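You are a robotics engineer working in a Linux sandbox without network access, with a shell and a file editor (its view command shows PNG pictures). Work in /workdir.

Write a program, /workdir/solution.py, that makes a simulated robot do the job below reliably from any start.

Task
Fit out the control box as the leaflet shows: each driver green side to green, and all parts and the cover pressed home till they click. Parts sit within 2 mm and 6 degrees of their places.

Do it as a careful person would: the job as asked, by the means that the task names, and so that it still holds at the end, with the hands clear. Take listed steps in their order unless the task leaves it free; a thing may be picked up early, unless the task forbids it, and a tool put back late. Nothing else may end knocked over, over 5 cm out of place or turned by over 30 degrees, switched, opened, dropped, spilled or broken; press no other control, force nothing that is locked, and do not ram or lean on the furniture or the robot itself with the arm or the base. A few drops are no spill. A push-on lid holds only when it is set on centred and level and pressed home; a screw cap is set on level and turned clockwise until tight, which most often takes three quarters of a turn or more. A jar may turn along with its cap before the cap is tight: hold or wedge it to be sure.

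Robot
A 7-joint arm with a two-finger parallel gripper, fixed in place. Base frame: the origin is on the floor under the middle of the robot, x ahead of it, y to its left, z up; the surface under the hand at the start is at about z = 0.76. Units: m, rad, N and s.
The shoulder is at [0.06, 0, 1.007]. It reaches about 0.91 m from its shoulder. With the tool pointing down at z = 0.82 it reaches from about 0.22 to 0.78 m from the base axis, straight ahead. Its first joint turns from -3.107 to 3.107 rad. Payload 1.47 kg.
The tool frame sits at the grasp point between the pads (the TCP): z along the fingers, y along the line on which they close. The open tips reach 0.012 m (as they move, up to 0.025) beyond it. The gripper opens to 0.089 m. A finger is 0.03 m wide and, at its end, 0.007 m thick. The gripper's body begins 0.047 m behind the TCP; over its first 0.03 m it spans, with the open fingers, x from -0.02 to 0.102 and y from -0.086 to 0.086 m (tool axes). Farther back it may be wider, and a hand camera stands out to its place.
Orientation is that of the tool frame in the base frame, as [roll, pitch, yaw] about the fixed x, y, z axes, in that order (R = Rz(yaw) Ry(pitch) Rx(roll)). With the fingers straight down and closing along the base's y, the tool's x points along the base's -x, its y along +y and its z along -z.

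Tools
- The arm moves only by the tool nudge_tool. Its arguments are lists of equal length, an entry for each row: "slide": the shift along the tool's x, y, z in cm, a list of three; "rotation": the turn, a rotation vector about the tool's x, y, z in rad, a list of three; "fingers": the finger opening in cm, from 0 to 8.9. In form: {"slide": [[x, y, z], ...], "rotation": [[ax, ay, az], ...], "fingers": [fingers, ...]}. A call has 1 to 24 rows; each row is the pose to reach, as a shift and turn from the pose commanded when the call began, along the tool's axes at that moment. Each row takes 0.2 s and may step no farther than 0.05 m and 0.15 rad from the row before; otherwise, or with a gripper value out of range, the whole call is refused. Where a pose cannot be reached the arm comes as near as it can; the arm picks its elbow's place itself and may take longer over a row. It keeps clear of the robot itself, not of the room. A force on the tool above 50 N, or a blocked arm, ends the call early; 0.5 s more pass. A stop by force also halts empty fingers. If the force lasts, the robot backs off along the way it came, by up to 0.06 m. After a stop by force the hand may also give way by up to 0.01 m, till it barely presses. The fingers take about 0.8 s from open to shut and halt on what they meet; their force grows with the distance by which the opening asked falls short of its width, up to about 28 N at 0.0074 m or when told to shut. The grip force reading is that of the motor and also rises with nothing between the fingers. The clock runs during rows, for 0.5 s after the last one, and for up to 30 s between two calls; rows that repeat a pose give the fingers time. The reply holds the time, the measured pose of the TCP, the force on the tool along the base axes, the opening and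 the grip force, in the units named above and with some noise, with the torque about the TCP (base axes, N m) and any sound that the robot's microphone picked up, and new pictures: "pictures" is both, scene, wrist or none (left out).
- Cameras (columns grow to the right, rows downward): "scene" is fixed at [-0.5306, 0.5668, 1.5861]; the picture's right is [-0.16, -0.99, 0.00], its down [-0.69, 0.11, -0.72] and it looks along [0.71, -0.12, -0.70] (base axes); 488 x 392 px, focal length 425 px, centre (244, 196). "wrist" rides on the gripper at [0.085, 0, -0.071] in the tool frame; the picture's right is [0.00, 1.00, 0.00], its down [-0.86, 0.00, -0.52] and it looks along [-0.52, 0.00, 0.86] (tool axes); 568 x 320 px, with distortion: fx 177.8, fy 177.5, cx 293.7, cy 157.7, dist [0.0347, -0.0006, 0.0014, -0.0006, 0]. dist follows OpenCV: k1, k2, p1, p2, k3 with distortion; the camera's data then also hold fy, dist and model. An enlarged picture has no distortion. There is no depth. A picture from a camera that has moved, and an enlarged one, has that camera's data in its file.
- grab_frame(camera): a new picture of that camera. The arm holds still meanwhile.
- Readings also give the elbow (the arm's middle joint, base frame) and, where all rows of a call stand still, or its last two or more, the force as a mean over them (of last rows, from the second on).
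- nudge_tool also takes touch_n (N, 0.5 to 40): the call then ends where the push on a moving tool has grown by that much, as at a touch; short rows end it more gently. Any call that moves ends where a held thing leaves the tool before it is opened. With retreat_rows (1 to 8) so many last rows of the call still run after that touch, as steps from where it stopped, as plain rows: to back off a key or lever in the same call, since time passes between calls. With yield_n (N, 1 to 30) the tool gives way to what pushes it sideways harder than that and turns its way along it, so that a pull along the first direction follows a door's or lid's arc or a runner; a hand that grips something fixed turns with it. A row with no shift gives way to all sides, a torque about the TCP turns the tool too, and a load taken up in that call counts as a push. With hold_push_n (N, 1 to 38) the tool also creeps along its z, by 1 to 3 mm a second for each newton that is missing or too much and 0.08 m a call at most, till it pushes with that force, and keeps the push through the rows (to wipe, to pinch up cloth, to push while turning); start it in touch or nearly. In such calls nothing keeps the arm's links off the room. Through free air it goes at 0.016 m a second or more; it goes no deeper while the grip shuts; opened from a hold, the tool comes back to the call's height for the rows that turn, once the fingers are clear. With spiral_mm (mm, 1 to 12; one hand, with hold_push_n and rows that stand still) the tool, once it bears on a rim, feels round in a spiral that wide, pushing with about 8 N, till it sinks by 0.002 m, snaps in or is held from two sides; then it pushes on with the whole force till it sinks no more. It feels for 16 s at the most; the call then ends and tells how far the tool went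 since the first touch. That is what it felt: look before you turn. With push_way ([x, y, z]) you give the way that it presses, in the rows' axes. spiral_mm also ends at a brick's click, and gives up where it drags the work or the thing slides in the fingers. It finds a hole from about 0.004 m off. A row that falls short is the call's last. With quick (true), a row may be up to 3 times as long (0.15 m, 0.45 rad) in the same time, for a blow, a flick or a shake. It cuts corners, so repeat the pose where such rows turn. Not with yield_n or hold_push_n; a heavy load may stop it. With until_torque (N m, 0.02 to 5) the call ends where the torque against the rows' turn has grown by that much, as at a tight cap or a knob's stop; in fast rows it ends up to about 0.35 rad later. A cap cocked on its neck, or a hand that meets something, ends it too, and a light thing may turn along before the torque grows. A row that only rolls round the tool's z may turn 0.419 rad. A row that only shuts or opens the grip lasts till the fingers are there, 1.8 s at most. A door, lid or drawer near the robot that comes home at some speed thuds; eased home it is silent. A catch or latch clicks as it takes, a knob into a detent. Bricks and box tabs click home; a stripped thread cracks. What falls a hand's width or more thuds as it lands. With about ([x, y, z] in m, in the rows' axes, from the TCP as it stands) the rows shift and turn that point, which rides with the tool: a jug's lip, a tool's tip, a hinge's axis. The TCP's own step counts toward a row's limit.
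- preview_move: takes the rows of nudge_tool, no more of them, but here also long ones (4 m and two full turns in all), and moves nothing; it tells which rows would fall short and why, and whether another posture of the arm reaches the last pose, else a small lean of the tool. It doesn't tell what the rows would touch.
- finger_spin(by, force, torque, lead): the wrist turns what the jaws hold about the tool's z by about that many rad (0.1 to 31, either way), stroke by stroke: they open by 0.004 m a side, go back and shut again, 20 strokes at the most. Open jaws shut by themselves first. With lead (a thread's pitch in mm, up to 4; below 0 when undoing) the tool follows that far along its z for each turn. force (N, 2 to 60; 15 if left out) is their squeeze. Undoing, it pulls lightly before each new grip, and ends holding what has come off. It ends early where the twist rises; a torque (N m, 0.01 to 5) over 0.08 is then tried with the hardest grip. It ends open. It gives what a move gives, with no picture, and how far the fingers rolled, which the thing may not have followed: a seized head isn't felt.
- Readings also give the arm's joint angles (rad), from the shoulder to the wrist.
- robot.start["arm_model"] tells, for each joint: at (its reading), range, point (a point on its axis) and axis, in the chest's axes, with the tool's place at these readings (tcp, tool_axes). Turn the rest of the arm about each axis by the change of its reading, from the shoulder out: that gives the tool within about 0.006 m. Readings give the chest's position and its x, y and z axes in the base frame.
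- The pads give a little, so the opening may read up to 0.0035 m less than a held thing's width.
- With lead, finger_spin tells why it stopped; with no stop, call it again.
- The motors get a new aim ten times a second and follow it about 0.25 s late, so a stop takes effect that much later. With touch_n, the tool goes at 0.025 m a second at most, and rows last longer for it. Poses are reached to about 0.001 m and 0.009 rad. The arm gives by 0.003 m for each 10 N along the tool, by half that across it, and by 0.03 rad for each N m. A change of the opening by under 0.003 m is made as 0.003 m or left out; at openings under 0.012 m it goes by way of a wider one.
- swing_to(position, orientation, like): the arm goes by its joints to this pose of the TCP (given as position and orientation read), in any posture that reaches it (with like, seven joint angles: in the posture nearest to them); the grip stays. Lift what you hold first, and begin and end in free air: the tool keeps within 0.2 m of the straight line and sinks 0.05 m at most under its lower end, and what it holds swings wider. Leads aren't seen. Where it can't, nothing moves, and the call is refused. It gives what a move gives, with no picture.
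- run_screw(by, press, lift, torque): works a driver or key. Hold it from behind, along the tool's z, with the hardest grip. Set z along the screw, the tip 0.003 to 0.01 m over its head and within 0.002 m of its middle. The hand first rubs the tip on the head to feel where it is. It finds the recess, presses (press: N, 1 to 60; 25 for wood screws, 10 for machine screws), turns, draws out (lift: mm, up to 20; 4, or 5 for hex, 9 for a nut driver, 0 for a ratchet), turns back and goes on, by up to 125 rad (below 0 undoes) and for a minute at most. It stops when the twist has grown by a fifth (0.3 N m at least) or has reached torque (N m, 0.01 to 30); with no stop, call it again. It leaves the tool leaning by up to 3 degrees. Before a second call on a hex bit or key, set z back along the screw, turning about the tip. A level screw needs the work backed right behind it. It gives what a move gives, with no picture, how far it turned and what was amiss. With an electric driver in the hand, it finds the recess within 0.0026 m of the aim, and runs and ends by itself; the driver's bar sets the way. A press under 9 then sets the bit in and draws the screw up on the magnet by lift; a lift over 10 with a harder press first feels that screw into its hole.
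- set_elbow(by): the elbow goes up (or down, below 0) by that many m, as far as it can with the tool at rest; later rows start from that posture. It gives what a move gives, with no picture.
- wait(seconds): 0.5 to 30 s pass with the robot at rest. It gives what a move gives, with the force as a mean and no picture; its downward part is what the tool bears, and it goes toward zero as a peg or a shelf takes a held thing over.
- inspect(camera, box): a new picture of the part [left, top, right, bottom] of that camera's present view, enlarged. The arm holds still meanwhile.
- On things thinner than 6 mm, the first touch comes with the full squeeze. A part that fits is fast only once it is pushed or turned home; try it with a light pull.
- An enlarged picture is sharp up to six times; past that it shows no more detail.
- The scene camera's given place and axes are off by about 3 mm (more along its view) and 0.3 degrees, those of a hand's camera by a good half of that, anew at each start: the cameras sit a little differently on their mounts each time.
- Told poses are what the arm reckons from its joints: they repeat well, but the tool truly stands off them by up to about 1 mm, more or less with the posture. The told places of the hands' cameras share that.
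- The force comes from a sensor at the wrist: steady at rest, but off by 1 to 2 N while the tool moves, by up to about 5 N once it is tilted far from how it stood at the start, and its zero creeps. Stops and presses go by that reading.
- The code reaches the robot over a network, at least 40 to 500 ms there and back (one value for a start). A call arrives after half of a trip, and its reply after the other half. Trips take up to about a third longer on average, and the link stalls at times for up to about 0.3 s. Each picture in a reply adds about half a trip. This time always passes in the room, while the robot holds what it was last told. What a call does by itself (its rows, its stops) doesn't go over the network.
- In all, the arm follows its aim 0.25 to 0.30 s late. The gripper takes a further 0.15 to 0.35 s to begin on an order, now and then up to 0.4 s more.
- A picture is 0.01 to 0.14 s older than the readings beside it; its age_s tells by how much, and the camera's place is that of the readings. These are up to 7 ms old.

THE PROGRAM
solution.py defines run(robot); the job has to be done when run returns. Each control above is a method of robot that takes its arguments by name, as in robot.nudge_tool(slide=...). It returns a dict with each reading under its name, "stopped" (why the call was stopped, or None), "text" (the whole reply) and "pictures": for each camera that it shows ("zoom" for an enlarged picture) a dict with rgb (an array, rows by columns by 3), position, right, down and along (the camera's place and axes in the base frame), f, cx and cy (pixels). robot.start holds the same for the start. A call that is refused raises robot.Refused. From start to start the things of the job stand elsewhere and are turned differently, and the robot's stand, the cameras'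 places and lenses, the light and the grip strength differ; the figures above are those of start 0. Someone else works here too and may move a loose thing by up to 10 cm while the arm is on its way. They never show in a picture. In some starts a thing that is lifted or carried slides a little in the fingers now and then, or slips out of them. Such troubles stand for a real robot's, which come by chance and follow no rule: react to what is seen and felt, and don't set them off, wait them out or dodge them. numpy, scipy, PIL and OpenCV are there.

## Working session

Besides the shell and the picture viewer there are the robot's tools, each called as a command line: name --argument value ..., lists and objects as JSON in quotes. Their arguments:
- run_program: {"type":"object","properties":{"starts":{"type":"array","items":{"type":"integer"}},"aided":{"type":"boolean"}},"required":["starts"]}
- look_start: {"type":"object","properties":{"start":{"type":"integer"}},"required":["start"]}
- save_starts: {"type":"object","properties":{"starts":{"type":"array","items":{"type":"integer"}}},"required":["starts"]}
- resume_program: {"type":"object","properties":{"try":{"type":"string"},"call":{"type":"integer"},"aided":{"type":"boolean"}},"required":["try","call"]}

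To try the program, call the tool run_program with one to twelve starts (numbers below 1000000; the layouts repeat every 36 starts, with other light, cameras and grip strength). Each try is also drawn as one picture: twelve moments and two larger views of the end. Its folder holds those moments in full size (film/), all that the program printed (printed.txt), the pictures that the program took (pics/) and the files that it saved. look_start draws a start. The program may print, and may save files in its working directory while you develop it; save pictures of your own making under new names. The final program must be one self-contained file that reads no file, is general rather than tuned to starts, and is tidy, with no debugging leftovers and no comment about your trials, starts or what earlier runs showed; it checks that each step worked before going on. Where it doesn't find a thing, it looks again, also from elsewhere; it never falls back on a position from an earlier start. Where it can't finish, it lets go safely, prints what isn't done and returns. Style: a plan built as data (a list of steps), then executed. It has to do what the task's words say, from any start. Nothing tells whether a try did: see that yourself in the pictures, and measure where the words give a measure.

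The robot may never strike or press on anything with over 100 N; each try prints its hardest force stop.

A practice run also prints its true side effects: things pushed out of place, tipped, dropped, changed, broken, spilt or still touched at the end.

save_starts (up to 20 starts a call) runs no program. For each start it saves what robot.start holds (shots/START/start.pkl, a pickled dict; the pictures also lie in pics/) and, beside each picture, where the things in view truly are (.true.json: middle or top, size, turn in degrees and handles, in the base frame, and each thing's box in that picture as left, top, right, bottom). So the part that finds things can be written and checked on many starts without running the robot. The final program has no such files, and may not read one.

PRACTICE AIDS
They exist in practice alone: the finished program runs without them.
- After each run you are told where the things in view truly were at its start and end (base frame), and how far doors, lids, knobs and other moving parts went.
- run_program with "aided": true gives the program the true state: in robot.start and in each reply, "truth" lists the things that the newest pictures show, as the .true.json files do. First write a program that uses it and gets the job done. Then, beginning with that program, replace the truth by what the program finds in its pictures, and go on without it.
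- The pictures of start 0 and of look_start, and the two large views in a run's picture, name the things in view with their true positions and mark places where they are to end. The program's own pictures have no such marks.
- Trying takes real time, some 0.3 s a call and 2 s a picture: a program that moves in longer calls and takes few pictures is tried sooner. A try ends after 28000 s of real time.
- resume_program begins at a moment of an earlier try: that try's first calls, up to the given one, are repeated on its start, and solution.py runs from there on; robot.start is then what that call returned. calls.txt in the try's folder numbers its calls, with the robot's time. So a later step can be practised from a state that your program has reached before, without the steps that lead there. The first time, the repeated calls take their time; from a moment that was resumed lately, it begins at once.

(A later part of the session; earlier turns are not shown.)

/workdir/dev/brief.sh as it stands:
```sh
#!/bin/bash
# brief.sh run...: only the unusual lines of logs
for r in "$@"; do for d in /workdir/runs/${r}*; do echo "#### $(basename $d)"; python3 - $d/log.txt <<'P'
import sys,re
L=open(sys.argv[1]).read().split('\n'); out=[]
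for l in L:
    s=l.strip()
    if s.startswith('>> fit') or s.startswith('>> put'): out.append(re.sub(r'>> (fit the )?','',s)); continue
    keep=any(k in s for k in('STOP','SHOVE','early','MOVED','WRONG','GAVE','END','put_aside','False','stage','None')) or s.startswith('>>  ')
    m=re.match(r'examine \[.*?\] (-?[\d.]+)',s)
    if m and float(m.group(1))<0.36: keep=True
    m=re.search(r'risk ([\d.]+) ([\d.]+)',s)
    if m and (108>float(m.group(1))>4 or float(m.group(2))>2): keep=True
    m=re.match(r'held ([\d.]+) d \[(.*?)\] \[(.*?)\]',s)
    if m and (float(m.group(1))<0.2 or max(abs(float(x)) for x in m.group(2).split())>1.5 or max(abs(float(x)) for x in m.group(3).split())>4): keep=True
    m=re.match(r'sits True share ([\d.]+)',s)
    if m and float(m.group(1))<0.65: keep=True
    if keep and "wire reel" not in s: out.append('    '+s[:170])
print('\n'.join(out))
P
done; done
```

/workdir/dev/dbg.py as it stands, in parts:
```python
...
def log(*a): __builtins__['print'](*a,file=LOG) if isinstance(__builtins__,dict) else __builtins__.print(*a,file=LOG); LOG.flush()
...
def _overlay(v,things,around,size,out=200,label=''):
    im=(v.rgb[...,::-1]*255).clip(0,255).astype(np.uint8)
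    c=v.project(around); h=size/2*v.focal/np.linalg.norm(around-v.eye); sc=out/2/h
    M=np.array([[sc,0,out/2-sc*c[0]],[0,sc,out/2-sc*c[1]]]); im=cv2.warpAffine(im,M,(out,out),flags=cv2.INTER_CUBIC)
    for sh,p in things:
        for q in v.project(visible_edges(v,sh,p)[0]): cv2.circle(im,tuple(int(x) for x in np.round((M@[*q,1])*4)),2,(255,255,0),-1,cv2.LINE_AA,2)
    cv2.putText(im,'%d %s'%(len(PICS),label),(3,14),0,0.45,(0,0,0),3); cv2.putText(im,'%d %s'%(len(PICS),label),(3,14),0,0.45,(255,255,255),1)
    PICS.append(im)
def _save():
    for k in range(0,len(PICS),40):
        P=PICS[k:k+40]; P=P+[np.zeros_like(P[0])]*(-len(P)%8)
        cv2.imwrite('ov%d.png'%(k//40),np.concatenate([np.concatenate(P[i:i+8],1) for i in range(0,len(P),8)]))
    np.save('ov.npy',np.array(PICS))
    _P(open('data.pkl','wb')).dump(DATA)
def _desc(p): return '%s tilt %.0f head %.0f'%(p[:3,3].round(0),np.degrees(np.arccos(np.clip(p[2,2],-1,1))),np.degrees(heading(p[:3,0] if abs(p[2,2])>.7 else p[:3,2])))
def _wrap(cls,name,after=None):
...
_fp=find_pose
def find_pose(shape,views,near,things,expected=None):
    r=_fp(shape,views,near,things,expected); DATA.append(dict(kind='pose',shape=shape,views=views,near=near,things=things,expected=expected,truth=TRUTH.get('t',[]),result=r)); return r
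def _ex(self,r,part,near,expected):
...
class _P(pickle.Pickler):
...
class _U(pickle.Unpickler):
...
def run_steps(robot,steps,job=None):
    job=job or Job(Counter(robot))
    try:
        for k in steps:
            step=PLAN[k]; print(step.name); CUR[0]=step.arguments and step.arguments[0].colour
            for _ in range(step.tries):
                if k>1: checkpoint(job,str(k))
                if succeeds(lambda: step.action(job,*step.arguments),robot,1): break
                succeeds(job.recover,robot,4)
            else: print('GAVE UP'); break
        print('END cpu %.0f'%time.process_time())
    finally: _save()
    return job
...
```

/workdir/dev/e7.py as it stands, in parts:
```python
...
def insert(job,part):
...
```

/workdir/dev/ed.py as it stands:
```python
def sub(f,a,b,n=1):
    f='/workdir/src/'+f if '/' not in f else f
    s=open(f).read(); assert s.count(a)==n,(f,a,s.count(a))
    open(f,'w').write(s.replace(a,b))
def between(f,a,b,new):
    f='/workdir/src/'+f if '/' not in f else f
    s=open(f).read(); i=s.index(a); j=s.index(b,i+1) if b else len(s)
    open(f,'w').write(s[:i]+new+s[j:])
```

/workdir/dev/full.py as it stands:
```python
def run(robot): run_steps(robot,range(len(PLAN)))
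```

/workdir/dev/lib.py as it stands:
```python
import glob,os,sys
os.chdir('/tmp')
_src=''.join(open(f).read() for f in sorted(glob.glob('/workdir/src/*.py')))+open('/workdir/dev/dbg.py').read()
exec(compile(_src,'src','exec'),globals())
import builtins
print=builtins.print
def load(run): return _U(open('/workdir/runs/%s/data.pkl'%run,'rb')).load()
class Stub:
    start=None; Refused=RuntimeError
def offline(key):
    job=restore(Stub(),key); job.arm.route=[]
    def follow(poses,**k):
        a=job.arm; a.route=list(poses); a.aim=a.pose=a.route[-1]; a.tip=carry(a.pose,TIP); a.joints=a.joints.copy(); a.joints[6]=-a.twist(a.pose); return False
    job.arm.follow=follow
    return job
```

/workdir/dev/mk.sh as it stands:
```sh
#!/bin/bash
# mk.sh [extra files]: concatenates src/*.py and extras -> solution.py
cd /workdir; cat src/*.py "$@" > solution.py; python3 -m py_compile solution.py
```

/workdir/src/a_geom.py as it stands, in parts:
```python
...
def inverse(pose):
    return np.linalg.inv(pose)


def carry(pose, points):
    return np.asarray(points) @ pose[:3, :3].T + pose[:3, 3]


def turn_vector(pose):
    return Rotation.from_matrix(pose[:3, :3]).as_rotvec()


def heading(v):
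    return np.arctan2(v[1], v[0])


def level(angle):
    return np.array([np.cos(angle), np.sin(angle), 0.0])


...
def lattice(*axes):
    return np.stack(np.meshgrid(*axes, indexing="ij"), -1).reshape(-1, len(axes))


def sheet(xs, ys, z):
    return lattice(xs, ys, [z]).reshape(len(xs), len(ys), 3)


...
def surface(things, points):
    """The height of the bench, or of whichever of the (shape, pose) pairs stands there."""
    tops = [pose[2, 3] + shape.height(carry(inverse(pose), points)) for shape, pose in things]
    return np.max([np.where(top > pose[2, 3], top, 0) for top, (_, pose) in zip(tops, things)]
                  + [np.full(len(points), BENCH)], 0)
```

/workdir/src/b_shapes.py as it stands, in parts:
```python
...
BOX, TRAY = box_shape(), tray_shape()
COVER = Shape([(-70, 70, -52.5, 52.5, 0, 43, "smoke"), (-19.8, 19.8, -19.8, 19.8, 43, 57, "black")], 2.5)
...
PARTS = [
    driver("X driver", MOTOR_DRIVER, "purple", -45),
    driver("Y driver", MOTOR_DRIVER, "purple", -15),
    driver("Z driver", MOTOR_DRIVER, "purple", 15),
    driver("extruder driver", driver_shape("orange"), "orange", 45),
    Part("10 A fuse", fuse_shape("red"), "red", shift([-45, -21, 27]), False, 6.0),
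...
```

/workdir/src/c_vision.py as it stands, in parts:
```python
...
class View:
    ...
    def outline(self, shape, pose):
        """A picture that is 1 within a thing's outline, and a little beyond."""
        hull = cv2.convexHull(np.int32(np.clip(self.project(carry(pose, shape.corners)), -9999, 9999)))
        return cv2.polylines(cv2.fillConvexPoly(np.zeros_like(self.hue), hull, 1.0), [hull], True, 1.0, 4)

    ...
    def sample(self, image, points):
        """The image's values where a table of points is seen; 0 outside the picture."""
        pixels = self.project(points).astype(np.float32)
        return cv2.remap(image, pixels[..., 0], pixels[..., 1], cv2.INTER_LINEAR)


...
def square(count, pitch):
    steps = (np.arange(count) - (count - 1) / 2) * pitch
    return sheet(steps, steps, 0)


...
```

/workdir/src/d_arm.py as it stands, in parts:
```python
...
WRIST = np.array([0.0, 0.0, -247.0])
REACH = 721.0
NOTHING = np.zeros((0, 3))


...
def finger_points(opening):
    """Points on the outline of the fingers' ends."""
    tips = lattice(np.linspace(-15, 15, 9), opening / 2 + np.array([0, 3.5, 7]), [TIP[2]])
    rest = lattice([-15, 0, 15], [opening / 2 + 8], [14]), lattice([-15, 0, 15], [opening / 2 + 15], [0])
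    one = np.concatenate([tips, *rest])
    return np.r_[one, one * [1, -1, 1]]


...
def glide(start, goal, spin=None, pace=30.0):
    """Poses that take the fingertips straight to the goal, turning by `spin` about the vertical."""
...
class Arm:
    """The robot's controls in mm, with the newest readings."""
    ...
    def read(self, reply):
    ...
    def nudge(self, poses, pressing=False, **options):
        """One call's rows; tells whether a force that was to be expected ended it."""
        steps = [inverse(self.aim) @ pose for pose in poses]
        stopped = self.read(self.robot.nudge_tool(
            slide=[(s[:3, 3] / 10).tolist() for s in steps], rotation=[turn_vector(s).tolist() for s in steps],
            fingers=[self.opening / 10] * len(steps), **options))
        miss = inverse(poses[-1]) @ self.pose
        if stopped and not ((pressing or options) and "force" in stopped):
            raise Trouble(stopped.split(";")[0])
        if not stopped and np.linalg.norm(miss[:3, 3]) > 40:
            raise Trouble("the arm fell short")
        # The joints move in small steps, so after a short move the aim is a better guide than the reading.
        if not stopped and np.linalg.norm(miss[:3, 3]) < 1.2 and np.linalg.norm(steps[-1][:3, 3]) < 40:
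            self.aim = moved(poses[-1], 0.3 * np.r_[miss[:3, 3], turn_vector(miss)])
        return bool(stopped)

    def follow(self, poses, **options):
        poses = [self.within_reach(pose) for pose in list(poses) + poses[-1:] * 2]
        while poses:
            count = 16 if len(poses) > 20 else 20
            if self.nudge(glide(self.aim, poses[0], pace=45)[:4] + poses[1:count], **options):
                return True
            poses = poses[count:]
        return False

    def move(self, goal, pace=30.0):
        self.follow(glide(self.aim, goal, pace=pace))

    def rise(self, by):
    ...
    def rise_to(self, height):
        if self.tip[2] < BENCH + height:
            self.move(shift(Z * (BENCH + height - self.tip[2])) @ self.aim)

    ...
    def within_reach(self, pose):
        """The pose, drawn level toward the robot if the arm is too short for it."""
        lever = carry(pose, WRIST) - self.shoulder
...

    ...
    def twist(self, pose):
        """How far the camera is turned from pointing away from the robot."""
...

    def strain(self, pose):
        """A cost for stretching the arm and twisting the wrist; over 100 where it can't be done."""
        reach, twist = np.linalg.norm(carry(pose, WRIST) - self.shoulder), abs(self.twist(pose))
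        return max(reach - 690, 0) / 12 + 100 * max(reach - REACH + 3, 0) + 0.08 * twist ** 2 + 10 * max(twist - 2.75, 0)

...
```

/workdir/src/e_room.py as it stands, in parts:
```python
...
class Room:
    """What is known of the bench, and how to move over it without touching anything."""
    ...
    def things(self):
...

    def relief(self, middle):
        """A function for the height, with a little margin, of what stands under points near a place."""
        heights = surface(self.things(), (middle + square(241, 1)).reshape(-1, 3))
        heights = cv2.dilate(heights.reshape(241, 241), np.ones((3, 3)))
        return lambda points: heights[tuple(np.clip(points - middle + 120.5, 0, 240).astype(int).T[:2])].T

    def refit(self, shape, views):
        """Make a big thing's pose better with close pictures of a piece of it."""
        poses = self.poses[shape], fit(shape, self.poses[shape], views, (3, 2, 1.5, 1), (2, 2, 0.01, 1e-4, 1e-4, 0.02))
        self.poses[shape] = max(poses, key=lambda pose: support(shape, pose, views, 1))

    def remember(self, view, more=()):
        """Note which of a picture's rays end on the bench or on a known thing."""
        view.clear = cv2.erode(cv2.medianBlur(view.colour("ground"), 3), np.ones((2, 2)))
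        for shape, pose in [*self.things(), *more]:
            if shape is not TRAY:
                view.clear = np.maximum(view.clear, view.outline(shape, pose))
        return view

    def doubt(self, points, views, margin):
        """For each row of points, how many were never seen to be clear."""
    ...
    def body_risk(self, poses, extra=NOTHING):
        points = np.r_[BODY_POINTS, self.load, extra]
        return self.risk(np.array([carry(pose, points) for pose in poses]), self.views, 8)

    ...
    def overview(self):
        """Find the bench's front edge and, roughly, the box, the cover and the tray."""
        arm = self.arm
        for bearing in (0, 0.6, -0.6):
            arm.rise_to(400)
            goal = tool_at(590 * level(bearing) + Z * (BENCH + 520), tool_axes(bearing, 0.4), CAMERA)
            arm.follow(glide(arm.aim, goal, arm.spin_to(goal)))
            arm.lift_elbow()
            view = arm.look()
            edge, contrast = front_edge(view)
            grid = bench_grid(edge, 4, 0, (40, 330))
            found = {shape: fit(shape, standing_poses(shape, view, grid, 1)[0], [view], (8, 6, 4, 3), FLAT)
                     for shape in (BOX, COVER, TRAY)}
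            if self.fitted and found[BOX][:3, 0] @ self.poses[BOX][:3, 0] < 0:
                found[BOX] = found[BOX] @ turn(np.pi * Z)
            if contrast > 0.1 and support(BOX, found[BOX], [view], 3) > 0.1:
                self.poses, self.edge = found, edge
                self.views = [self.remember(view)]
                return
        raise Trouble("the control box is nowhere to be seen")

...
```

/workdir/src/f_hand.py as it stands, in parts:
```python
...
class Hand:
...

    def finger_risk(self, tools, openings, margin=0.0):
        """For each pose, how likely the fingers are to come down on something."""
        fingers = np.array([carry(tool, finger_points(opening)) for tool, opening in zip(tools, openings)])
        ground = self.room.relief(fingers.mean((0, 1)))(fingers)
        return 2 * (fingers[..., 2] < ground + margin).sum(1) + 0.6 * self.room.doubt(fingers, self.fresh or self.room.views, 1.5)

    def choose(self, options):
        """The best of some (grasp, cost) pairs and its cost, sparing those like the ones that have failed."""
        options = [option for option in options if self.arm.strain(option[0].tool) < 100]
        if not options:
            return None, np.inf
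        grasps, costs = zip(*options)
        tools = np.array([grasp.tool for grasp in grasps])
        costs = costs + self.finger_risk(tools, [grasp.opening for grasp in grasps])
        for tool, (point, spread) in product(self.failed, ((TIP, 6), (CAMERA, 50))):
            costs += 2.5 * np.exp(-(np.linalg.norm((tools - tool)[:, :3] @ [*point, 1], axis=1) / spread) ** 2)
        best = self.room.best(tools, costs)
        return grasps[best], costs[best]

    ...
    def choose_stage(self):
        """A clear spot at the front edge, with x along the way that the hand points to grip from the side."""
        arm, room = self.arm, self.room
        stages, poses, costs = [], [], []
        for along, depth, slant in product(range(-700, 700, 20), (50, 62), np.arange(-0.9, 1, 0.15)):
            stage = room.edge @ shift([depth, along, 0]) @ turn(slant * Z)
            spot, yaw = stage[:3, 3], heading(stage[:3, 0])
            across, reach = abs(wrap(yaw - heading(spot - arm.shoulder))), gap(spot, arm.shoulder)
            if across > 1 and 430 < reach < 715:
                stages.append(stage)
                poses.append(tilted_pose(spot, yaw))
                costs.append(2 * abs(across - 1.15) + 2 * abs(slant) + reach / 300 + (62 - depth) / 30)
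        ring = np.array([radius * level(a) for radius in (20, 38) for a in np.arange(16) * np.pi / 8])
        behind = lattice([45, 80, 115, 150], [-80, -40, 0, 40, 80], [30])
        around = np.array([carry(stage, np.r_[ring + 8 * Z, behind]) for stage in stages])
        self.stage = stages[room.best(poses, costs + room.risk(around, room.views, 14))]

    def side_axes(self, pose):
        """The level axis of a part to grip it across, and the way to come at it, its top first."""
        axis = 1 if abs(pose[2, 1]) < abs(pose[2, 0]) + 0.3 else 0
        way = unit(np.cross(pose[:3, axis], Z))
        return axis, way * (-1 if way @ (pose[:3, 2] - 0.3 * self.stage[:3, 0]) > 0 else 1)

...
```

```bash
cd /workdir && cat > /tmp/a.py <<'E'
exec(open('/workdir/dev/lib.py').read())
job=offline('45320_23'); room,arm=job.room,job.arm
print(arm.shoulder, len(room.views))
# top-down maps of doubt at several heights
G=carry(room.edge,sheet(np.arange(-40,400,4),np.arange(-700,700,4),0))
ims=[]
for h in (0,70,150):
    d=room.doubt((G+Z*h).reshape(-1,1,3),room.views,8 if h else 14).reshape(G.shape[:2])
    ims.append(np.uint8(255-200*d)[::-1,::-1])
v=room.views[0]; top=np.uint8(v.sample(v.rgb,G)[::-1,::-1,::-1]*255)
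im=np.concatenate([top]+[np.dstack([i]*3) for i in ims])
cv2.imwrite('/tmp/m.png',cv2.resize(im,None,fx=2.5,fy=2,interpolation=cv2.INTER_NEAREST))
E
python3 /tmp/a.py; python3 - <<'E'
import numpy as np,cv2
P=np.load('/workdir/runs/026_start10/ov.npy')
cv2.imwrite('/tmp/m2.png',np.concatenate(list(P[39:44]),1))
E
```

```text
[  60.1    0.2 1007. ] 6Traceback (most recent call last):
  File "/tmp/a.py", line 8, in <module>
    d=room.doubt((G+Z*h).reshape(-1,1,3),room.views,8 if h else 14).reshape(G.shape[:2])
      ~~~~~~~~~~^^^^^^^^^^^^^^^^^^^^^^^^^^^^^^^^^^^^^^^^^^^^^^^^^^^
  File "src", line 874, in doubt
  File "src", line 348, in sample
cv2.error: OpenCV(4.12.0) /io/opencv/modules/imgproc/src/imgwarp.cpp:1713: error: (-215:Assertion failed) dst.cols < SHRT_MAX && dst.rows < SHRT_MAX && src.cols < SHRT_MAX && src.rows < SHRT_MAX in function 'remap'
```

View /tmp/m.png

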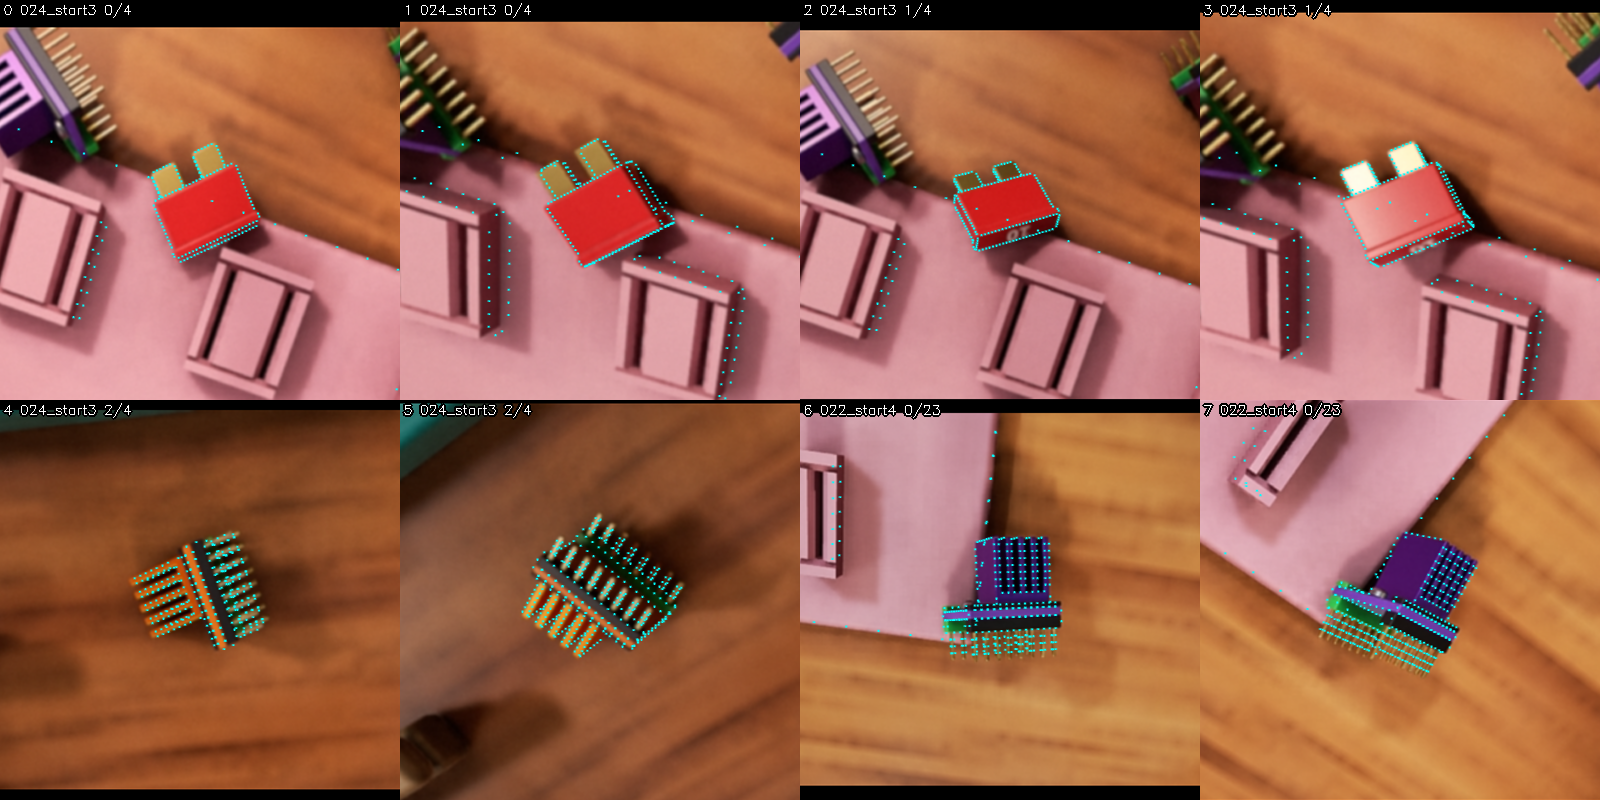

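View /tmp/m2.png

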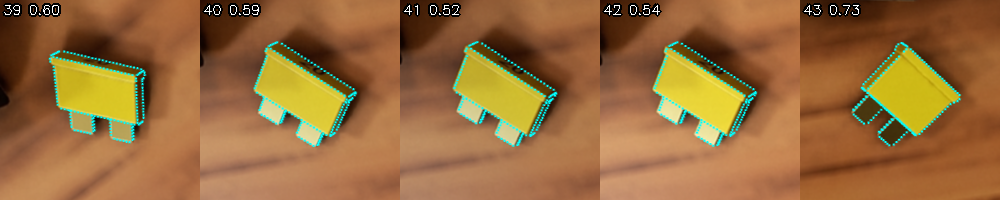

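```bash
cd /workdir && cat > /tmp/a.py <<'E'
exec(open('/workdir/dev/lib.py').read())
job=offline('45320_23'); room,arm=job.room,job.arm
G=carry(room.edge,sheet(np.arange(-40,400,5),np.arange(-700,700,5),0))
ims=[]
for h in (0,70,150):
    d=room.doubt((G+Z*h).reshape(-1,1,3),room.views,8 if h else 14).reshape(G.shape[:2])
    ims.append(np.uint8(255-200*d)[::-1,::-1])
v=room.views[0]; top=np.uint8(v.sample(v.rgb,G)[::-1,::-1,::-1]*255)
im=np.concatenate([top]+[np.dstack([i]*3) for i in ims])
im=cv2.resize(im,None,fx=2.5,fy=2,interpolation=cv2.INTER_NEAREST)
D=[d for d in load('026_start10') if d['kind']=='pose' and d['shape'] is PARTS[5].shape]
out=[]
for v in D[0]['views']:
    PICS.clear(); _overlay(v,[(D[0]['shape'],D[0]['result'][1])]+D[0]['things'],D[0]['near'],85,352); out.append(PICS[0])
cv2.imwrite('/tmp/m.png',np.concatenate([im,np.concatenate(out)],1))
E
python3 /tmp/a.py
```

```text
(no output)
```

View /tmp/m.png

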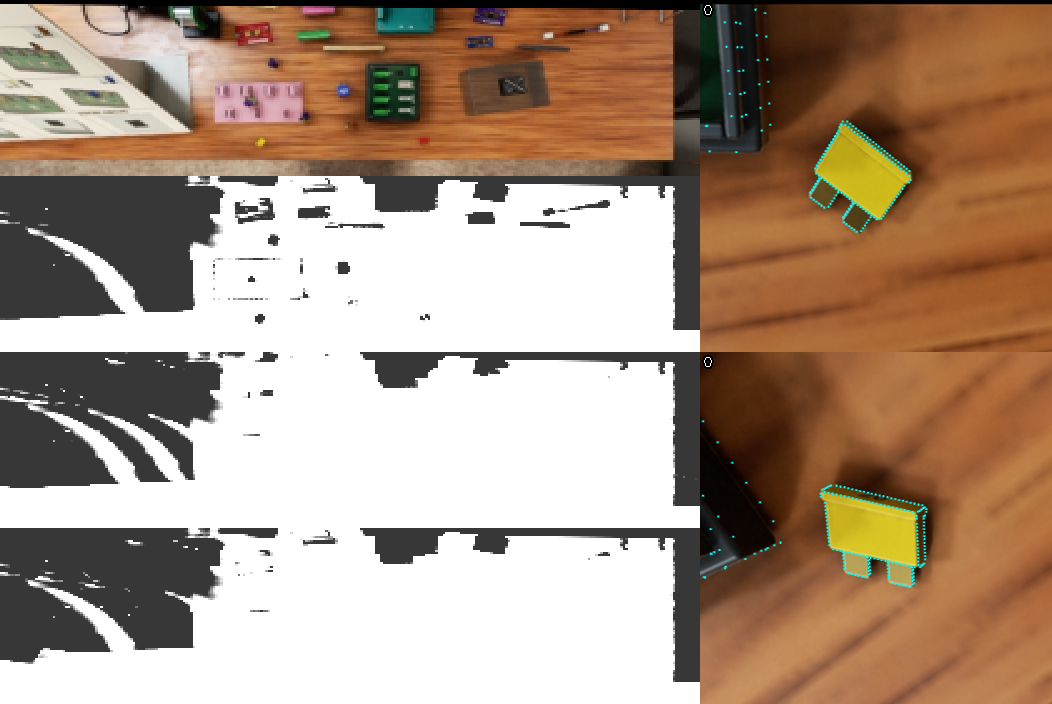

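```bash
cd /workdir && cat > /tmp/a.py <<'E'
exec(open('/workdir/dev/lib.py').read())
job=offline('45320_23'); room,arm=job.room,job.arm
out=[]
for v in room.views[:6]:
    im=np.uint8(v.rgb[...,::-1]*255).copy()
    im[v.clear>.5]=im[v.clear>.5]*0.6+np.array([100,100,0]); out.append(cv2.resize(im,(426,240)))
    print(v.rgb.shape,v.focal,v.centre)
cv2.imwrite('/tmp/m.png',np.concatenate([np.concatenate(out[:3],1),np.concatenate(out[3:],1)]))
E
python3 /tmp/a.py
```

```text
(319, 568, 3) 181.6 [287.1 157.4]
(319, 568, 3) 181.6 [287.1 157.4]
(319, 568, 3) 181.6 [287.1 157.4]
(319, 568, 3) 181.6 [287.1 157.4]
(319, 568, 3) 181.6 [287.1 157.4]
(319, 568, 3) 181.6 [287.1 157.4]
```

View /tmp/m.png

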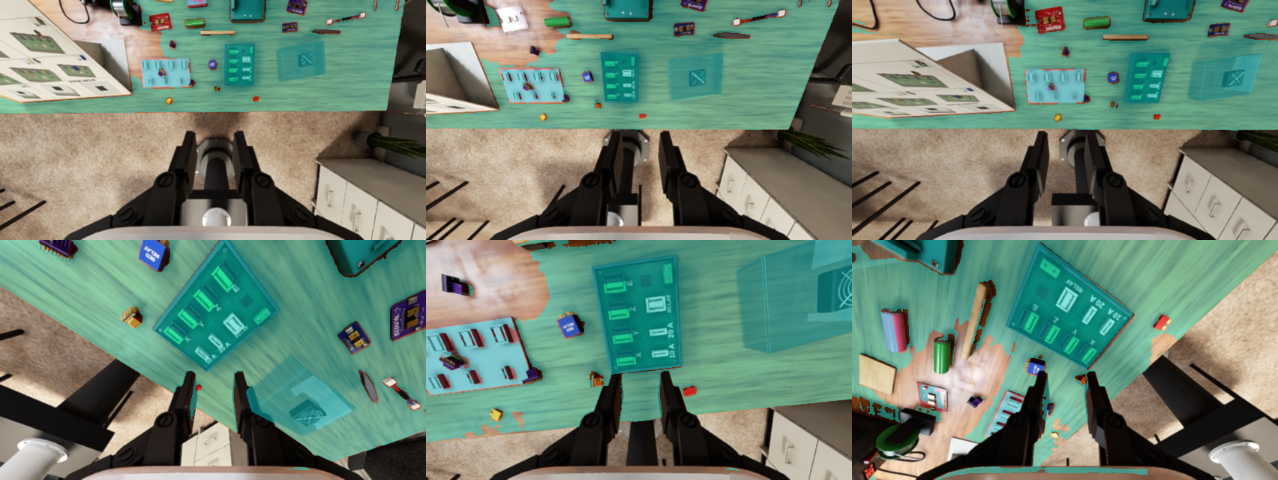

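```bash
cd /workdir && python3 - <<'E'
import sys; sys.path.insert(0,'dev')
from ed import *
sub('e_room.py','''                view.clear = np.maximum(view.clear, view.outline(shape, pose))
''','''                view.clear = np.maximum(view.clear, view.outline(shape, pose))
        view.clear[int(max(view.centre[1] + PALM_SLOPE * view.focal, 0)):] = 0
''')
sub('d_arm.py','''REACH = 721.0
''','''REACH = 721.0
PALM_SLOPE = 0.75  # Rays that point farther down in the picture than this meet the hand's body.
''')
between('e_room.py','''    def relief''','''    def refit''','''    def relief(self, middle):
        """A function for the height of what stands under points near a place, or within a margin of them."""
        heights = surface(self.things(), (middle + square(241, 1)).reshape(-1, 3)).reshape(241, 241)
        grown = [cv2.dilate(heights, np.ones((size, size))) for size in (1, 3, 5, 7)]
        return lambda points, margin=1: grown[margin][tuple(np.clip(points - middle + 120.5, 0, 240).astype(int).T[:2])].T

''')
between('f_hand.py','''    def finger_risk''','''    def choose(''','''    def finger_risk(self, tools, openings):
        """For each pose, how likely the fingers are to come down on something; each failure makes it more wary."""
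        fingers = np.array([carry(tool, finger_points(opening)) for tool, opening in zip(tools, openings)])
        ground, wary = self.room.relief(fingers.mean((0, 1))), 1 + 2 * len(self.failed)
        hits = [(fingers[..., 2] < ground(fingers, margin)).sum(1) for margin in (1, 2, 3)]
        return (2 * hits[0] + wary * (0.5 * np.minimum(hits[1], 3) + 0.15 * np.minimum(hits[2], 3))
                + 0.6 * self.room.doubt(fingers, self.fresh or self.room.views, 1.5))

''')
sub('d_arm.py','''    rest = lattice([-15, 0, 15], [opening / 2 + 8], [14]), lattice([-15, 0, 15], [opening / 2 + 15], [0])
    one = np.concatenate([tips, *rest])
''','''    backs = [lattice(np.linspace(-15, 15, count), [opening / 2 + thick], [z]) for z, thick, count in ((14, 8, 7), (0, 15, 3))]
    one = np.concatenate([tips, *backs])
''')
sub('e_room.py','return self.risk(np.array([carry(pose, points) for pose in poses]), self.views, 8)','return 2 * self.risk(np.array([carry(pose, points) for pose in poses]), self.views, 8)')
between('f_hand.py','''        ring = np.array([radius * level(a) for radius in (20, 38)''','''    def side_axes''','''        rings = [radius * level(a) + height * Z for a in np.arange(20) * np.pi / 10
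                 for radius, height in ((20, 4), (40, 4), (65, 30), (90, 62), (120, 75), (120, 150))]
        around = np.array([carry(stage, rings) for stage in stages])
        self.stage = stages[room.best(poses, costs + room.risk(around, room.views, 8))]

''')
between('d_arm.py','''    def follow(self''','''    def move(self''','''    def follow(self, poses, **options):
        """Go through the poses; tells whether a force that was to be expected ended it."""
        poses = [self.within_reach(pose) for pose in list(poses) + poses[-1:] * 2]
        while poses:
            poses = glide(self.aim, poses[0], pace=45) + poses[1:]
            count = 20 if len(poses) > 24 else 24
            if self.nudge(poses[:count], **options):
                return True
            poses = poses[count:]
        return False

''')
sub('d_arm.py','''        if not stopped and np.linalg.norm(miss[:3, 3]) > 40:''','''        if not stopped and max(np.linalg.norm(miss[:3, 3]), 80 * np.linalg.norm(turn_vector(miss))) > 40:''')
sub('e_room.py','arm.rise_to(400)','arm.rise_to(300)')
sub('d_arm.py','10 * max(twist - 2.75, 0)','10 * max(twist - 2.5, 0)')
# dev logging
sub('dev/dbg.py','''r=_fp(shape,views,near,things,expected); DATA.append(dict(kind='pose',shape=shape,views=views,near=near,things=things,expected=expected,truth=TRUTH.get('t',[]),result=r)); return r''','''r=_fp(shape,views,near,things,expected); _keep(dict(kind='pose',shape=shape,views=views,near=near,things=things,expected=expected,truth=TRUTH.get('t',[]),result=r)); return r
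def _keep(d):
    with open('data.pkl','ab') as f: _P(f).dump(d)''')
sub('dev/dbg.py','''    DATA.append(dict(kind='locate\'''','''    _keep(dict(kind='locate\'''')
sub('dev/dbg.py','''    _P(open('data.pkl','wb')).dump(DATA)
''','')
sub('dev/dbg.py','''print('END cpu %.0f'%time.process_time())''','''import resource; print('END cpu %.0f rss %d'%(time.process_time(),resource.getrusage(0).ru_maxrss/1000),[resource.getrlimit(k) for k in (resource.RLIMIT_AS,resource.RLIMIT_CPU,resource.RLIMIT_DATA)])''')
sub('dev/lib.py','''def load(run): return _U(open('/workdir/runs/%s/data.pkl'%run,'rb')).load()''','''def load(run):
    f=open('/workdir/runs/%s/data.pkl'%run,'rb')
    while f.peek(1):
        d=_U(f).load()
        yield from (d if isinstance(d,list) else [d])''')
E
cat >> dev/dbg.py <<'E'
_nu=Arm.nudge
def _nudge(self,poses,pressing=False,**o):
    r=None
    try: r=_nu(self,poses,pressing,**o); return r
    finally:
        m=inverse(poses[-1])@self.pose
        if not r and not pressing and (np.linalg.norm(m[:3,3])>4 or np.linalg.norm(turn_vector(m))>.05): log('     SHORT %.0f %.2f'%(np.linalg.norm(m[:3,3]),np.linalg.norm(turn_vector(m))),'q',self.joints,'twist %.2f'%self.twist(self.pose),'tip',self.tip.round(0),'call',COUNT[0].n)
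Arm.nudge=_nudge
E
sed -i "s/'STOP','SHOVE'/'STOP','SHORT','SHOVE'/" dev/brief.sh; grep -n "load(" dev/show.py dev/pics.py
cat > /tmp/a.py <<'E'
exec(open('/workdir/dev/lib.py').read())
import re
for run in sorted(glob.glob('/workdir/runs/02[126]*')):
    t=open(run+'/log.txt').read(); key=re.search(r'== ck (\S+)',t).group(1)
    job=offline(key); room,hand=job.room,job.hand
    for v in room.views: v.clear[int(max(v.centre[1]+PALM_SLOPE*v.focal,0)):]=0
    old=hand.stage.copy(); R=[]
    rb=Room.risk
    def risk(s,*a): r=rb(s,*a); R.append(r); return r
    Room.risk=risk
    b=Room.best
    def best(s,*a): k=b(s,*a); R.append(k); return k
    Room.best=best
    hand.choose_stage(); Room.risk=rb; Room.best=b
    print(run[-11:],old[:2,3].round(),'%.2f'%heading(old[:3,0]),'->',hand.stage[:2,3].round(),'%.2f'%heading(hand.stage[:3,0]),'risk %.1f %.1f'%(R[0][R[-1]],R[1][R[-1]]),'box',room.poses[BOX][:2,3].round(),'cover',room.poses[COVER][:2,3].round())
E
python3 /tmp/a.py
```

```text
dev/show.py:4:    run,k,*size=a.split(':'); D=[d for d in load(run) if d['kind']=='pose']; d=D[int(k)]
dev/pics.py:5:    r,i=a.split(':'); P=np.load('/workdir/runs/%s/ov.npy'%r)
/021_start1 [ 502. -400.] 0.30 -> [ 502. -400.] 0.30 risk 0.0 0.0 box [606. 101.] cover [ 578. -123.]
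/021_start3 [ 554. -420.] 0.30 -> [ 554. -420.] 0.30 risk 0.0 0.0 box [671.  50.] cover [ 613. -122.]
/022_start0 [717. -75.] 0.94 -> [689. -47.] 0.94 risk 0.0 0.0 box [481. 289.] cover [646. 142.]
022_start10 [642. 180.] -0.90 -> [ 654. -380.] 0.45 risk 0.0 0.0 box [718. -22.] cover [ 717. -225.]
/022_start2 [ 506. -400.] 0.30 -> [ 506. -400.] 0.30 risk 0.0 0.0 box [610.  24.] cover [ 569. -178.]
/022_start4 [594. 280.] -0.75 -> [ 606. -460.] 0.30 risk 0.0 0.0 box [707. -85.] cover [ 716. -296.]
026_start10 [642. 180.] -0.90 -> [ 654. -380.] 0.45 risk 0.0 0.0 box [717. -22.] cover [ 717. -225.]
/026_start2 [ 506. -400.] 0.30 -> [ 506. -400.] 0.30 risk 0.0 0.0 box [610.  24.] cover [ 569. -179.]
/026_start4 [594. 300.] -0.60 -> [ 606. -460.] 0.30 risk 0.0 0.0 box [707. -85.] cover [ 716. -296.]
/026_start5 [ 554. -420.] 0.30 -> [ 554. -420.] 0.30 risk 0.0 0.0 box [622.  72.] cover [ 591. -109.]
```

```bash
cd /workdir && python3 - <<'E'
import sys; sys.path.insert(0,'dev')
from ed import *
sub('f_hand.py','430 < reach < 715','430 < reach < 703')
E
python3 /tmp/a.py | grep -E "start(4|10)"; rm -f ck/*; bash dev/mk.sh dev/dbg.py dev/full.py
```

```text
022_start10 [642. 180.] -0.90 -> [ 654. -360.] 0.60 risk 0.0 0.0 box [718. -22.] cover [ 717. -225.]
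/022_start4 [594. 280.] -0.75 -> [ 606. -420.] 0.45 risk 0.0 0.0 box [707. -85.] cover [ 716. -296.]
026_start10 [642. 180.] -0.90 -> [ 654. -360.] 0.60 risk 0.0 0.0 box [717. -22.] cover [ 717. -225.]
/026_start4 [594. 300.] -0.60 -> [ 606. -420.] 0.45 risk 0.0 0.0 box [707. -85.] cover [ 716. -296.]
```

run_program --starts '[4,6,7,8]' --aided true

```text
start 4: the program ran to its end; ended at 1060 s after 586 calls; force stops 1, the hardest at 50 N; side effects: none; picture: runs/027_start4/film.png
truly, at the start (base frame, m): control box middle [0.708, -0.085, 0.774], turned 0.0 degrees; motor driver middle [0.683, 0.192, 0.772], turned 137.0 degrees; motor driver middle [0.647, 0.087, 0.771], turned -61.0 degrees; motor driver middle [0.781, 0.151, 0.767], turned -114.0 degrees; extruder driver middle [0.63, -0.005, 0.767], turned -100.0 degrees; ten-amp fuse middle [0.588, -0.15, 0.762], turned -169.0 degrees; twenty-amp fuse middle [0.587, 0.177, 0.762], turned 51.0 degrees; bed relay middle [0.715, 0.011, 0.768], turned 13.0 degrees; fan cover middle [0.713, -0.294, 0.789], turned 99.0 degrees
truly, at the end (base frame, m): control box middle [0.708, -0.085, 0.774], turned 0.0 degrees; motor driver middle [0.723, -0.06, 0.793], turned 0.0 degrees; motor driver middle [0.663, -0.06, 0.793], turned 0.0 degrees; motor driver middle [0.693, -0.06, 0.793], turned 0.0 degrees; extruder driver middle [0.753, -0.06, 0.793], turned 0.0 degrees; ten-amp fuse middle [0.663, -0.106, 0.79], turned 0.0 degrees; twenty-amp fuse middle [0.691, -0.106, 0.79], turned 0.0 degrees; bed relay middle [0.724, -0.106, 0.797], turned 180.0 degrees; fan cover middle [0.708, -0.085, 0.806], turned 0.0 degrees; flux brush middle [0.815, -0.01, 0.769], turned -90.0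 degrees; test cradle clamp middle [0.9, -0.043, 0.847], turned to 105.0 degrees (shut 0.0, open 105.0); lithium cell middle [0.848, 0.069, 0.769], turned -85.0 degrees; test cradle middle [0.905, -0.11, 0.776], turned -90.0 degrees; black banana plug middle [0.943, -0.09, 0.793], turned -90.0 degrees; red banana plug middle [0.943, -0.13, 0.793], turned -90.0 degrees; sensor board middle [0.835, -0.26, 0.764], turned -85.0 degrees
truly, parts that move: test cradle clamp turns from 0 (shut) to 105 (open) degrees: 105 at the start, 105 to 105 on the way, 105 at the end; reflow hot plate power switch turns from -12 (shut) to 12 (open) degrees: -12 at the start, -12 to -12 on the way, -12 at the end; bench power supply power switch turns from -12 (shut) to 12 (open) degrees: -12 at the start, -12 to -12 on the way, -12 at the end; reflow hot plate start button slides from 0 (shut) to 3 (open) mm: -0 at the start, -0 to -0 on the way, -0 at the end; soldering station power switch turns from -12 (shut) to 12 (open) degrees: -12 at the start, -12 to -12 on the way, -12 at the end

start 6: the program ran to its end; ended at 2433 s after 1526 calls; force stops 0; side effects: none; picture: runs/027_start6/film.png
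truly, at the start (base frame, m): control box middle [0.512, 0.115, 0.774], turned -16.0 degrees; motor driver middle [0.528, 0.36, 0.772], turned 165.0 degrees; motor driver middle [0.456, 0.243, 0.767], turned -71.0 degrees; motor driver middle [0.643, 0.179, 0.767], turned -8.0 degrees; extruder driver middle [0.431, 0.319, 0.767], turned 112.0 degrees; ten-amp fuse middle [0.599, 0.029, 0.762], turned 56.0 degrees; twenty-amp fuse middle [0.514, 0.01, 0.762], turned -169.0 degrees; bed relay middle [0.638, 0.275, 0.768], turned -115.0 degrees; fan cover middle [0.492, -0.154, 0.789], turned 80.0 degrees; antistatic holder middle [0.542, 0.29, 0.766], turned -90.0 degrees; control box leaflet middle [0.53, 0.62, 0.893], turned -83.0 degrees; solder reel middle [0.712, 0.39, 0.796], turned -90.0 degrees
truly, at the end (base frame, m): control box middle [0.512, 0.115, 0.774], turned -16.0 degrees; motor driver middle [0.505, 0.143, 0.793], turned -16.0 degrees; motor driver middle [0.476, 0.151, 0.792], turned -16.0 degrees; motor driver middle [0.813, -0.147, 0.768], turned -77.0 degrees; extruder driver middle [0.431, 0.319, 0.767], turned 112.0 degrees; ten-amp fuse middle [0.599, 0.029, 0.762], turned 56.0 degrees; twenty-amp fuse middle [0.514, 0.01, 0.762], turned -169.0 degrees; bed relay middle [0.638, 0.275, 0.768], turned -115.0 degrees; fan cover middle [0.492, -0.154, 0.789], turned 80.0 degrees; spliced lead middle [0.71, -0.35, 0.764], turned -80.0 degrees; tweezers middle [0.67, -0.285, 0.763], turned -2.0 degrees; heat gun middle [0.775, -0.485, 0.857], turned -90.0 degrees; wire reel middle [0.815, -0.35, 0.774], turned -50.0 degrees; wire reel middle [0.82, -0.28, 0.774], turned -90.0 degrees; sensor board middle [0.685, -0.16, 0.764], turned -85.0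 degrees; blinker board middle [0.749, -0.184, 0.764], turned -107.0 degrees
truly, parts that move: test cradle clamp turns from 0 (shut) to 105 (open) degrees: 105 at the start, 105 to 105 on the way, 105 at the end; soldering station heat dial turns from 0 (shut) to 180 (open) degrees: 0 at the start, 0 to 0 on the way, 0 at the end; reflow hot plate start button slides from 0 (shut) to 3 (open) mm: -0 at the start, -0 to -0 on the way, -0 at the end; reflow hot plate power switch turns from -12 (shut) to 12 (open) degrees: -12 at the start, -12 to -12 on the way, -12 at the end; bench power supply power switch turns from -12 (shut) to 12 (open) degrees: -12 at the start, -12 to -12 on the way, -12 at the end; bench power supply volts dial turns from 0 (shut) to 270 (open) degrees: 0 at the start, 0 to 0 on the way, 0 at the end; soldering station power switch turns from -12 (shut) to 12 (open) degrees: -12 at the start, -12 to -12 on the way, -12 at the end; heat gun trigger slides from 0 (shut) to 8 (open) mm: -0 at the start, -0 to -0 on the way, -0 at the end

start 7: the program ran to its end; ended at 1434 s after 718 calls; force stops 1, the hardest at 50 N; side effects: none; picture: runs/027_start7/film.png
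truly, at the start (base frame, m): control box middle [0.539, -0.037, 0.774], turned 168.0 degrees; motor driver middle [0.652, 0.064, 0.767], turned -112.0 degrees; motor driver middle [0.501, 0.312, 0.767], turned -156.0 degrees; motor driver middle [0.672, 0.287, 0.767], turned 127.0 degrees; extruder driver middle [0.476, 0.245, 0.767], turned -149.0 degrees; ten-amp fuse middle [0.642, -0.063, 0.762], turned 119.0 degrees; twenty-amp fuse middle [0.482, 0.146, 0.762], turned 121.0 degrees; bed relay middle [0.588, 0.064, 0.768], turned 60.0 degrees; fan cover middle [0.535, -0.276, 0.789], turned 84.0 degrees; antistatic holder middle [0.592, 0.24, 0.766], turned -90.0 degrees; control box leaflet middle [0.597, 0.593, 0.893], turned -89.0 degrees; driver board middle [0.755, 0.24, 0.764], turned -82.0 degrees; solder reel middle [0.762, 0.34, 0.796], turned -90.0 degrees; lithium cell middle [0.748, 0.119, 0.769], turned -85.0 degrees; soldering station power switch middle [0.81, 0.396, 0.819], turned to -12.0 degrees (shut -12.0, open 12.0); flux brush middle [0.715, 0.04, 0.769], turned -90.0 degrees
truly, at the end (base frame, m): control box middle [0.539, -0.037, 0.774], turned 167.0 degrees; motor driver middle [0.578, -0.072, 0.792], turned 167.0 degrees; motor driver middle [0.519, -0.058, 0.793], turned 167.0 degrees; motor driver middle [0.549, -0.065, 0.793], turned 168.0 degrees; extruder driver middle [0.49, -0.052, 0.793], turned 167.0 degrees; ten-amp fuse middle [0.588, -0.027, 0.791], turned -13.0 degrees; twenty-amp fuse middle [0.56, -0.02, 0.79], turned 168.0 degrees; bed relay middle [0.528, -0.014, 0.797], turned -13.0 degrees; fan cover middle [0.539, -0.037, 0.806], turned 167.0 degrees; flux brush middle [0.715, 0.04, 0.769], turned -90.0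 degrees; test cradle clamp middle [0.8, 0.007, 0.847], turned to 105.0 degrees (shut 0.0, open 105.0); lithium cell middle [0.748, 0.119, 0.769], turned -85.0 degrees; sensor board middle [0.735, -0.21, 0.764], turned -85.0 degrees; test cradle middle [0.805, -0.06, 0.776], turned -90.0 degrees; antistatic holder middle [0.592, 0.24, 0.766], turned -90.0 degrees; lithium cell middle [0.811, 0.109, 0.769], turned -85.0 degrees
truly, parts that move: soldering station power switch turns from -12 (shut) to 12 (open) degrees: -12 at the start, -12 to -12 on the way, -12 at the end; test cradle clamp turns from 0 (shut) to 105 (open) degrees: 105 at the start, 105 to 105 on the way, 105 at the end; bench power supply volts dial turns from 0 (shut) to 270 (open) degrees: 0 at the start, 0 to 0 on the way, 0 at the end; soldering station heat dial turns from 0 (shut) to 180 (open) degrees: 0 at the start, 0 to 0 on the way, 0 at the end; reflow hot plate power switch turns from -12 (shut) to 12 (open) degrees: -12 at the start, -12 to -12 on the way, -12 at the end; bench power supply power switch turns from -12 (shut) to 12 (open) degrees: -12 at the start, -12 to -12 on the way, -12 at the end; reflow hot plate start button slides from 0 (shut) to 3 (open) mm: -0 at the start, -0 to -0 on the way, -0 at the end

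start 8: the program ran to its end; ended at 723 s after 367 calls; force stops 0; side effects: cb z is still touched; picture: runs/027_start8/film.png
truly, at the start (base frame, m): control box middle [0.649, -0.056, 0.774], turned -172.0 degrees; motor driver middle [0.744, -0.152, 0.767], turned -148.0 degrees; motor driver middle [0.766, -0.065, 0.767], turned -105.0 degrees; motor driver middle [0.59, 0.113, 0.767], turned -168.0 degrees; extruder driver middle [0.765, -0.011, 0.767], turned -26.0 degrees; ten-amp fuse middle [0.604, -0.187, 0.762], turned -2.0 degrees; twenty-amp fuse middle [0.606, 0.051, 0.762], turned 41.0 degrees; bed relay middle [0.689, 0.088, 0.773], turned -152.0 degrees; fan cover middle [0.662, -0.301, 0.789], turned -80.0 degrees
truly, at the end (base frame, m): control box middle [0.649, -0.056, 0.774], turned -172.0 degrees; motor driver middle [0.668, -0.079, 0.793], turned -172.0 degrees; motor driver middle [0.697, -0.075, 0.793], turned -172.0 degrees; motor driver middle [0.566, -0.274, 0.928], turned 7.0 degrees; extruder driver middle [0.765, -0.011, 0.767], turned -26.0 degrees; ten-amp fuse middle [0.604, -0.187, 0.762], turned -2.0 degrees; twenty-amp fuse middle [0.606, 0.051, 0.762], turned 41.0 degrees; bed relay middle [0.689, 0.088, 0.773], turned -152.0 degrees; fan cover middle [0.662, -0.301, 0.789], turned -80.0 degrees; sensor board middle [0.835, -0.31, 0.764], turned -85.0 degrees; tweezers middle [0.82, -0.435, 0.763], turned -2.0 degrees; flux brush middle [0.815, -0.06, 0.769], turned -90.0 degrees; blinker board middle [0.9, -0.33, 0.764], turned -102.0 degrees; test cradle clamp middle [0.9, -0.093, 0.847], turned to 105.0 degrees (shut 0.0, open 105.0); test cradle middle [0.905, -0.16, 0.776], turned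 -90.0 degrees; spliced lead middle [0.86, -0.5, 0.764], turned -80.0 degrees
truly, parts that move: test cradle clamp turns from 0 (shut) to 105 (open) degrees: 105 at the start, 105 to 105 on the way, 105 at the end
```

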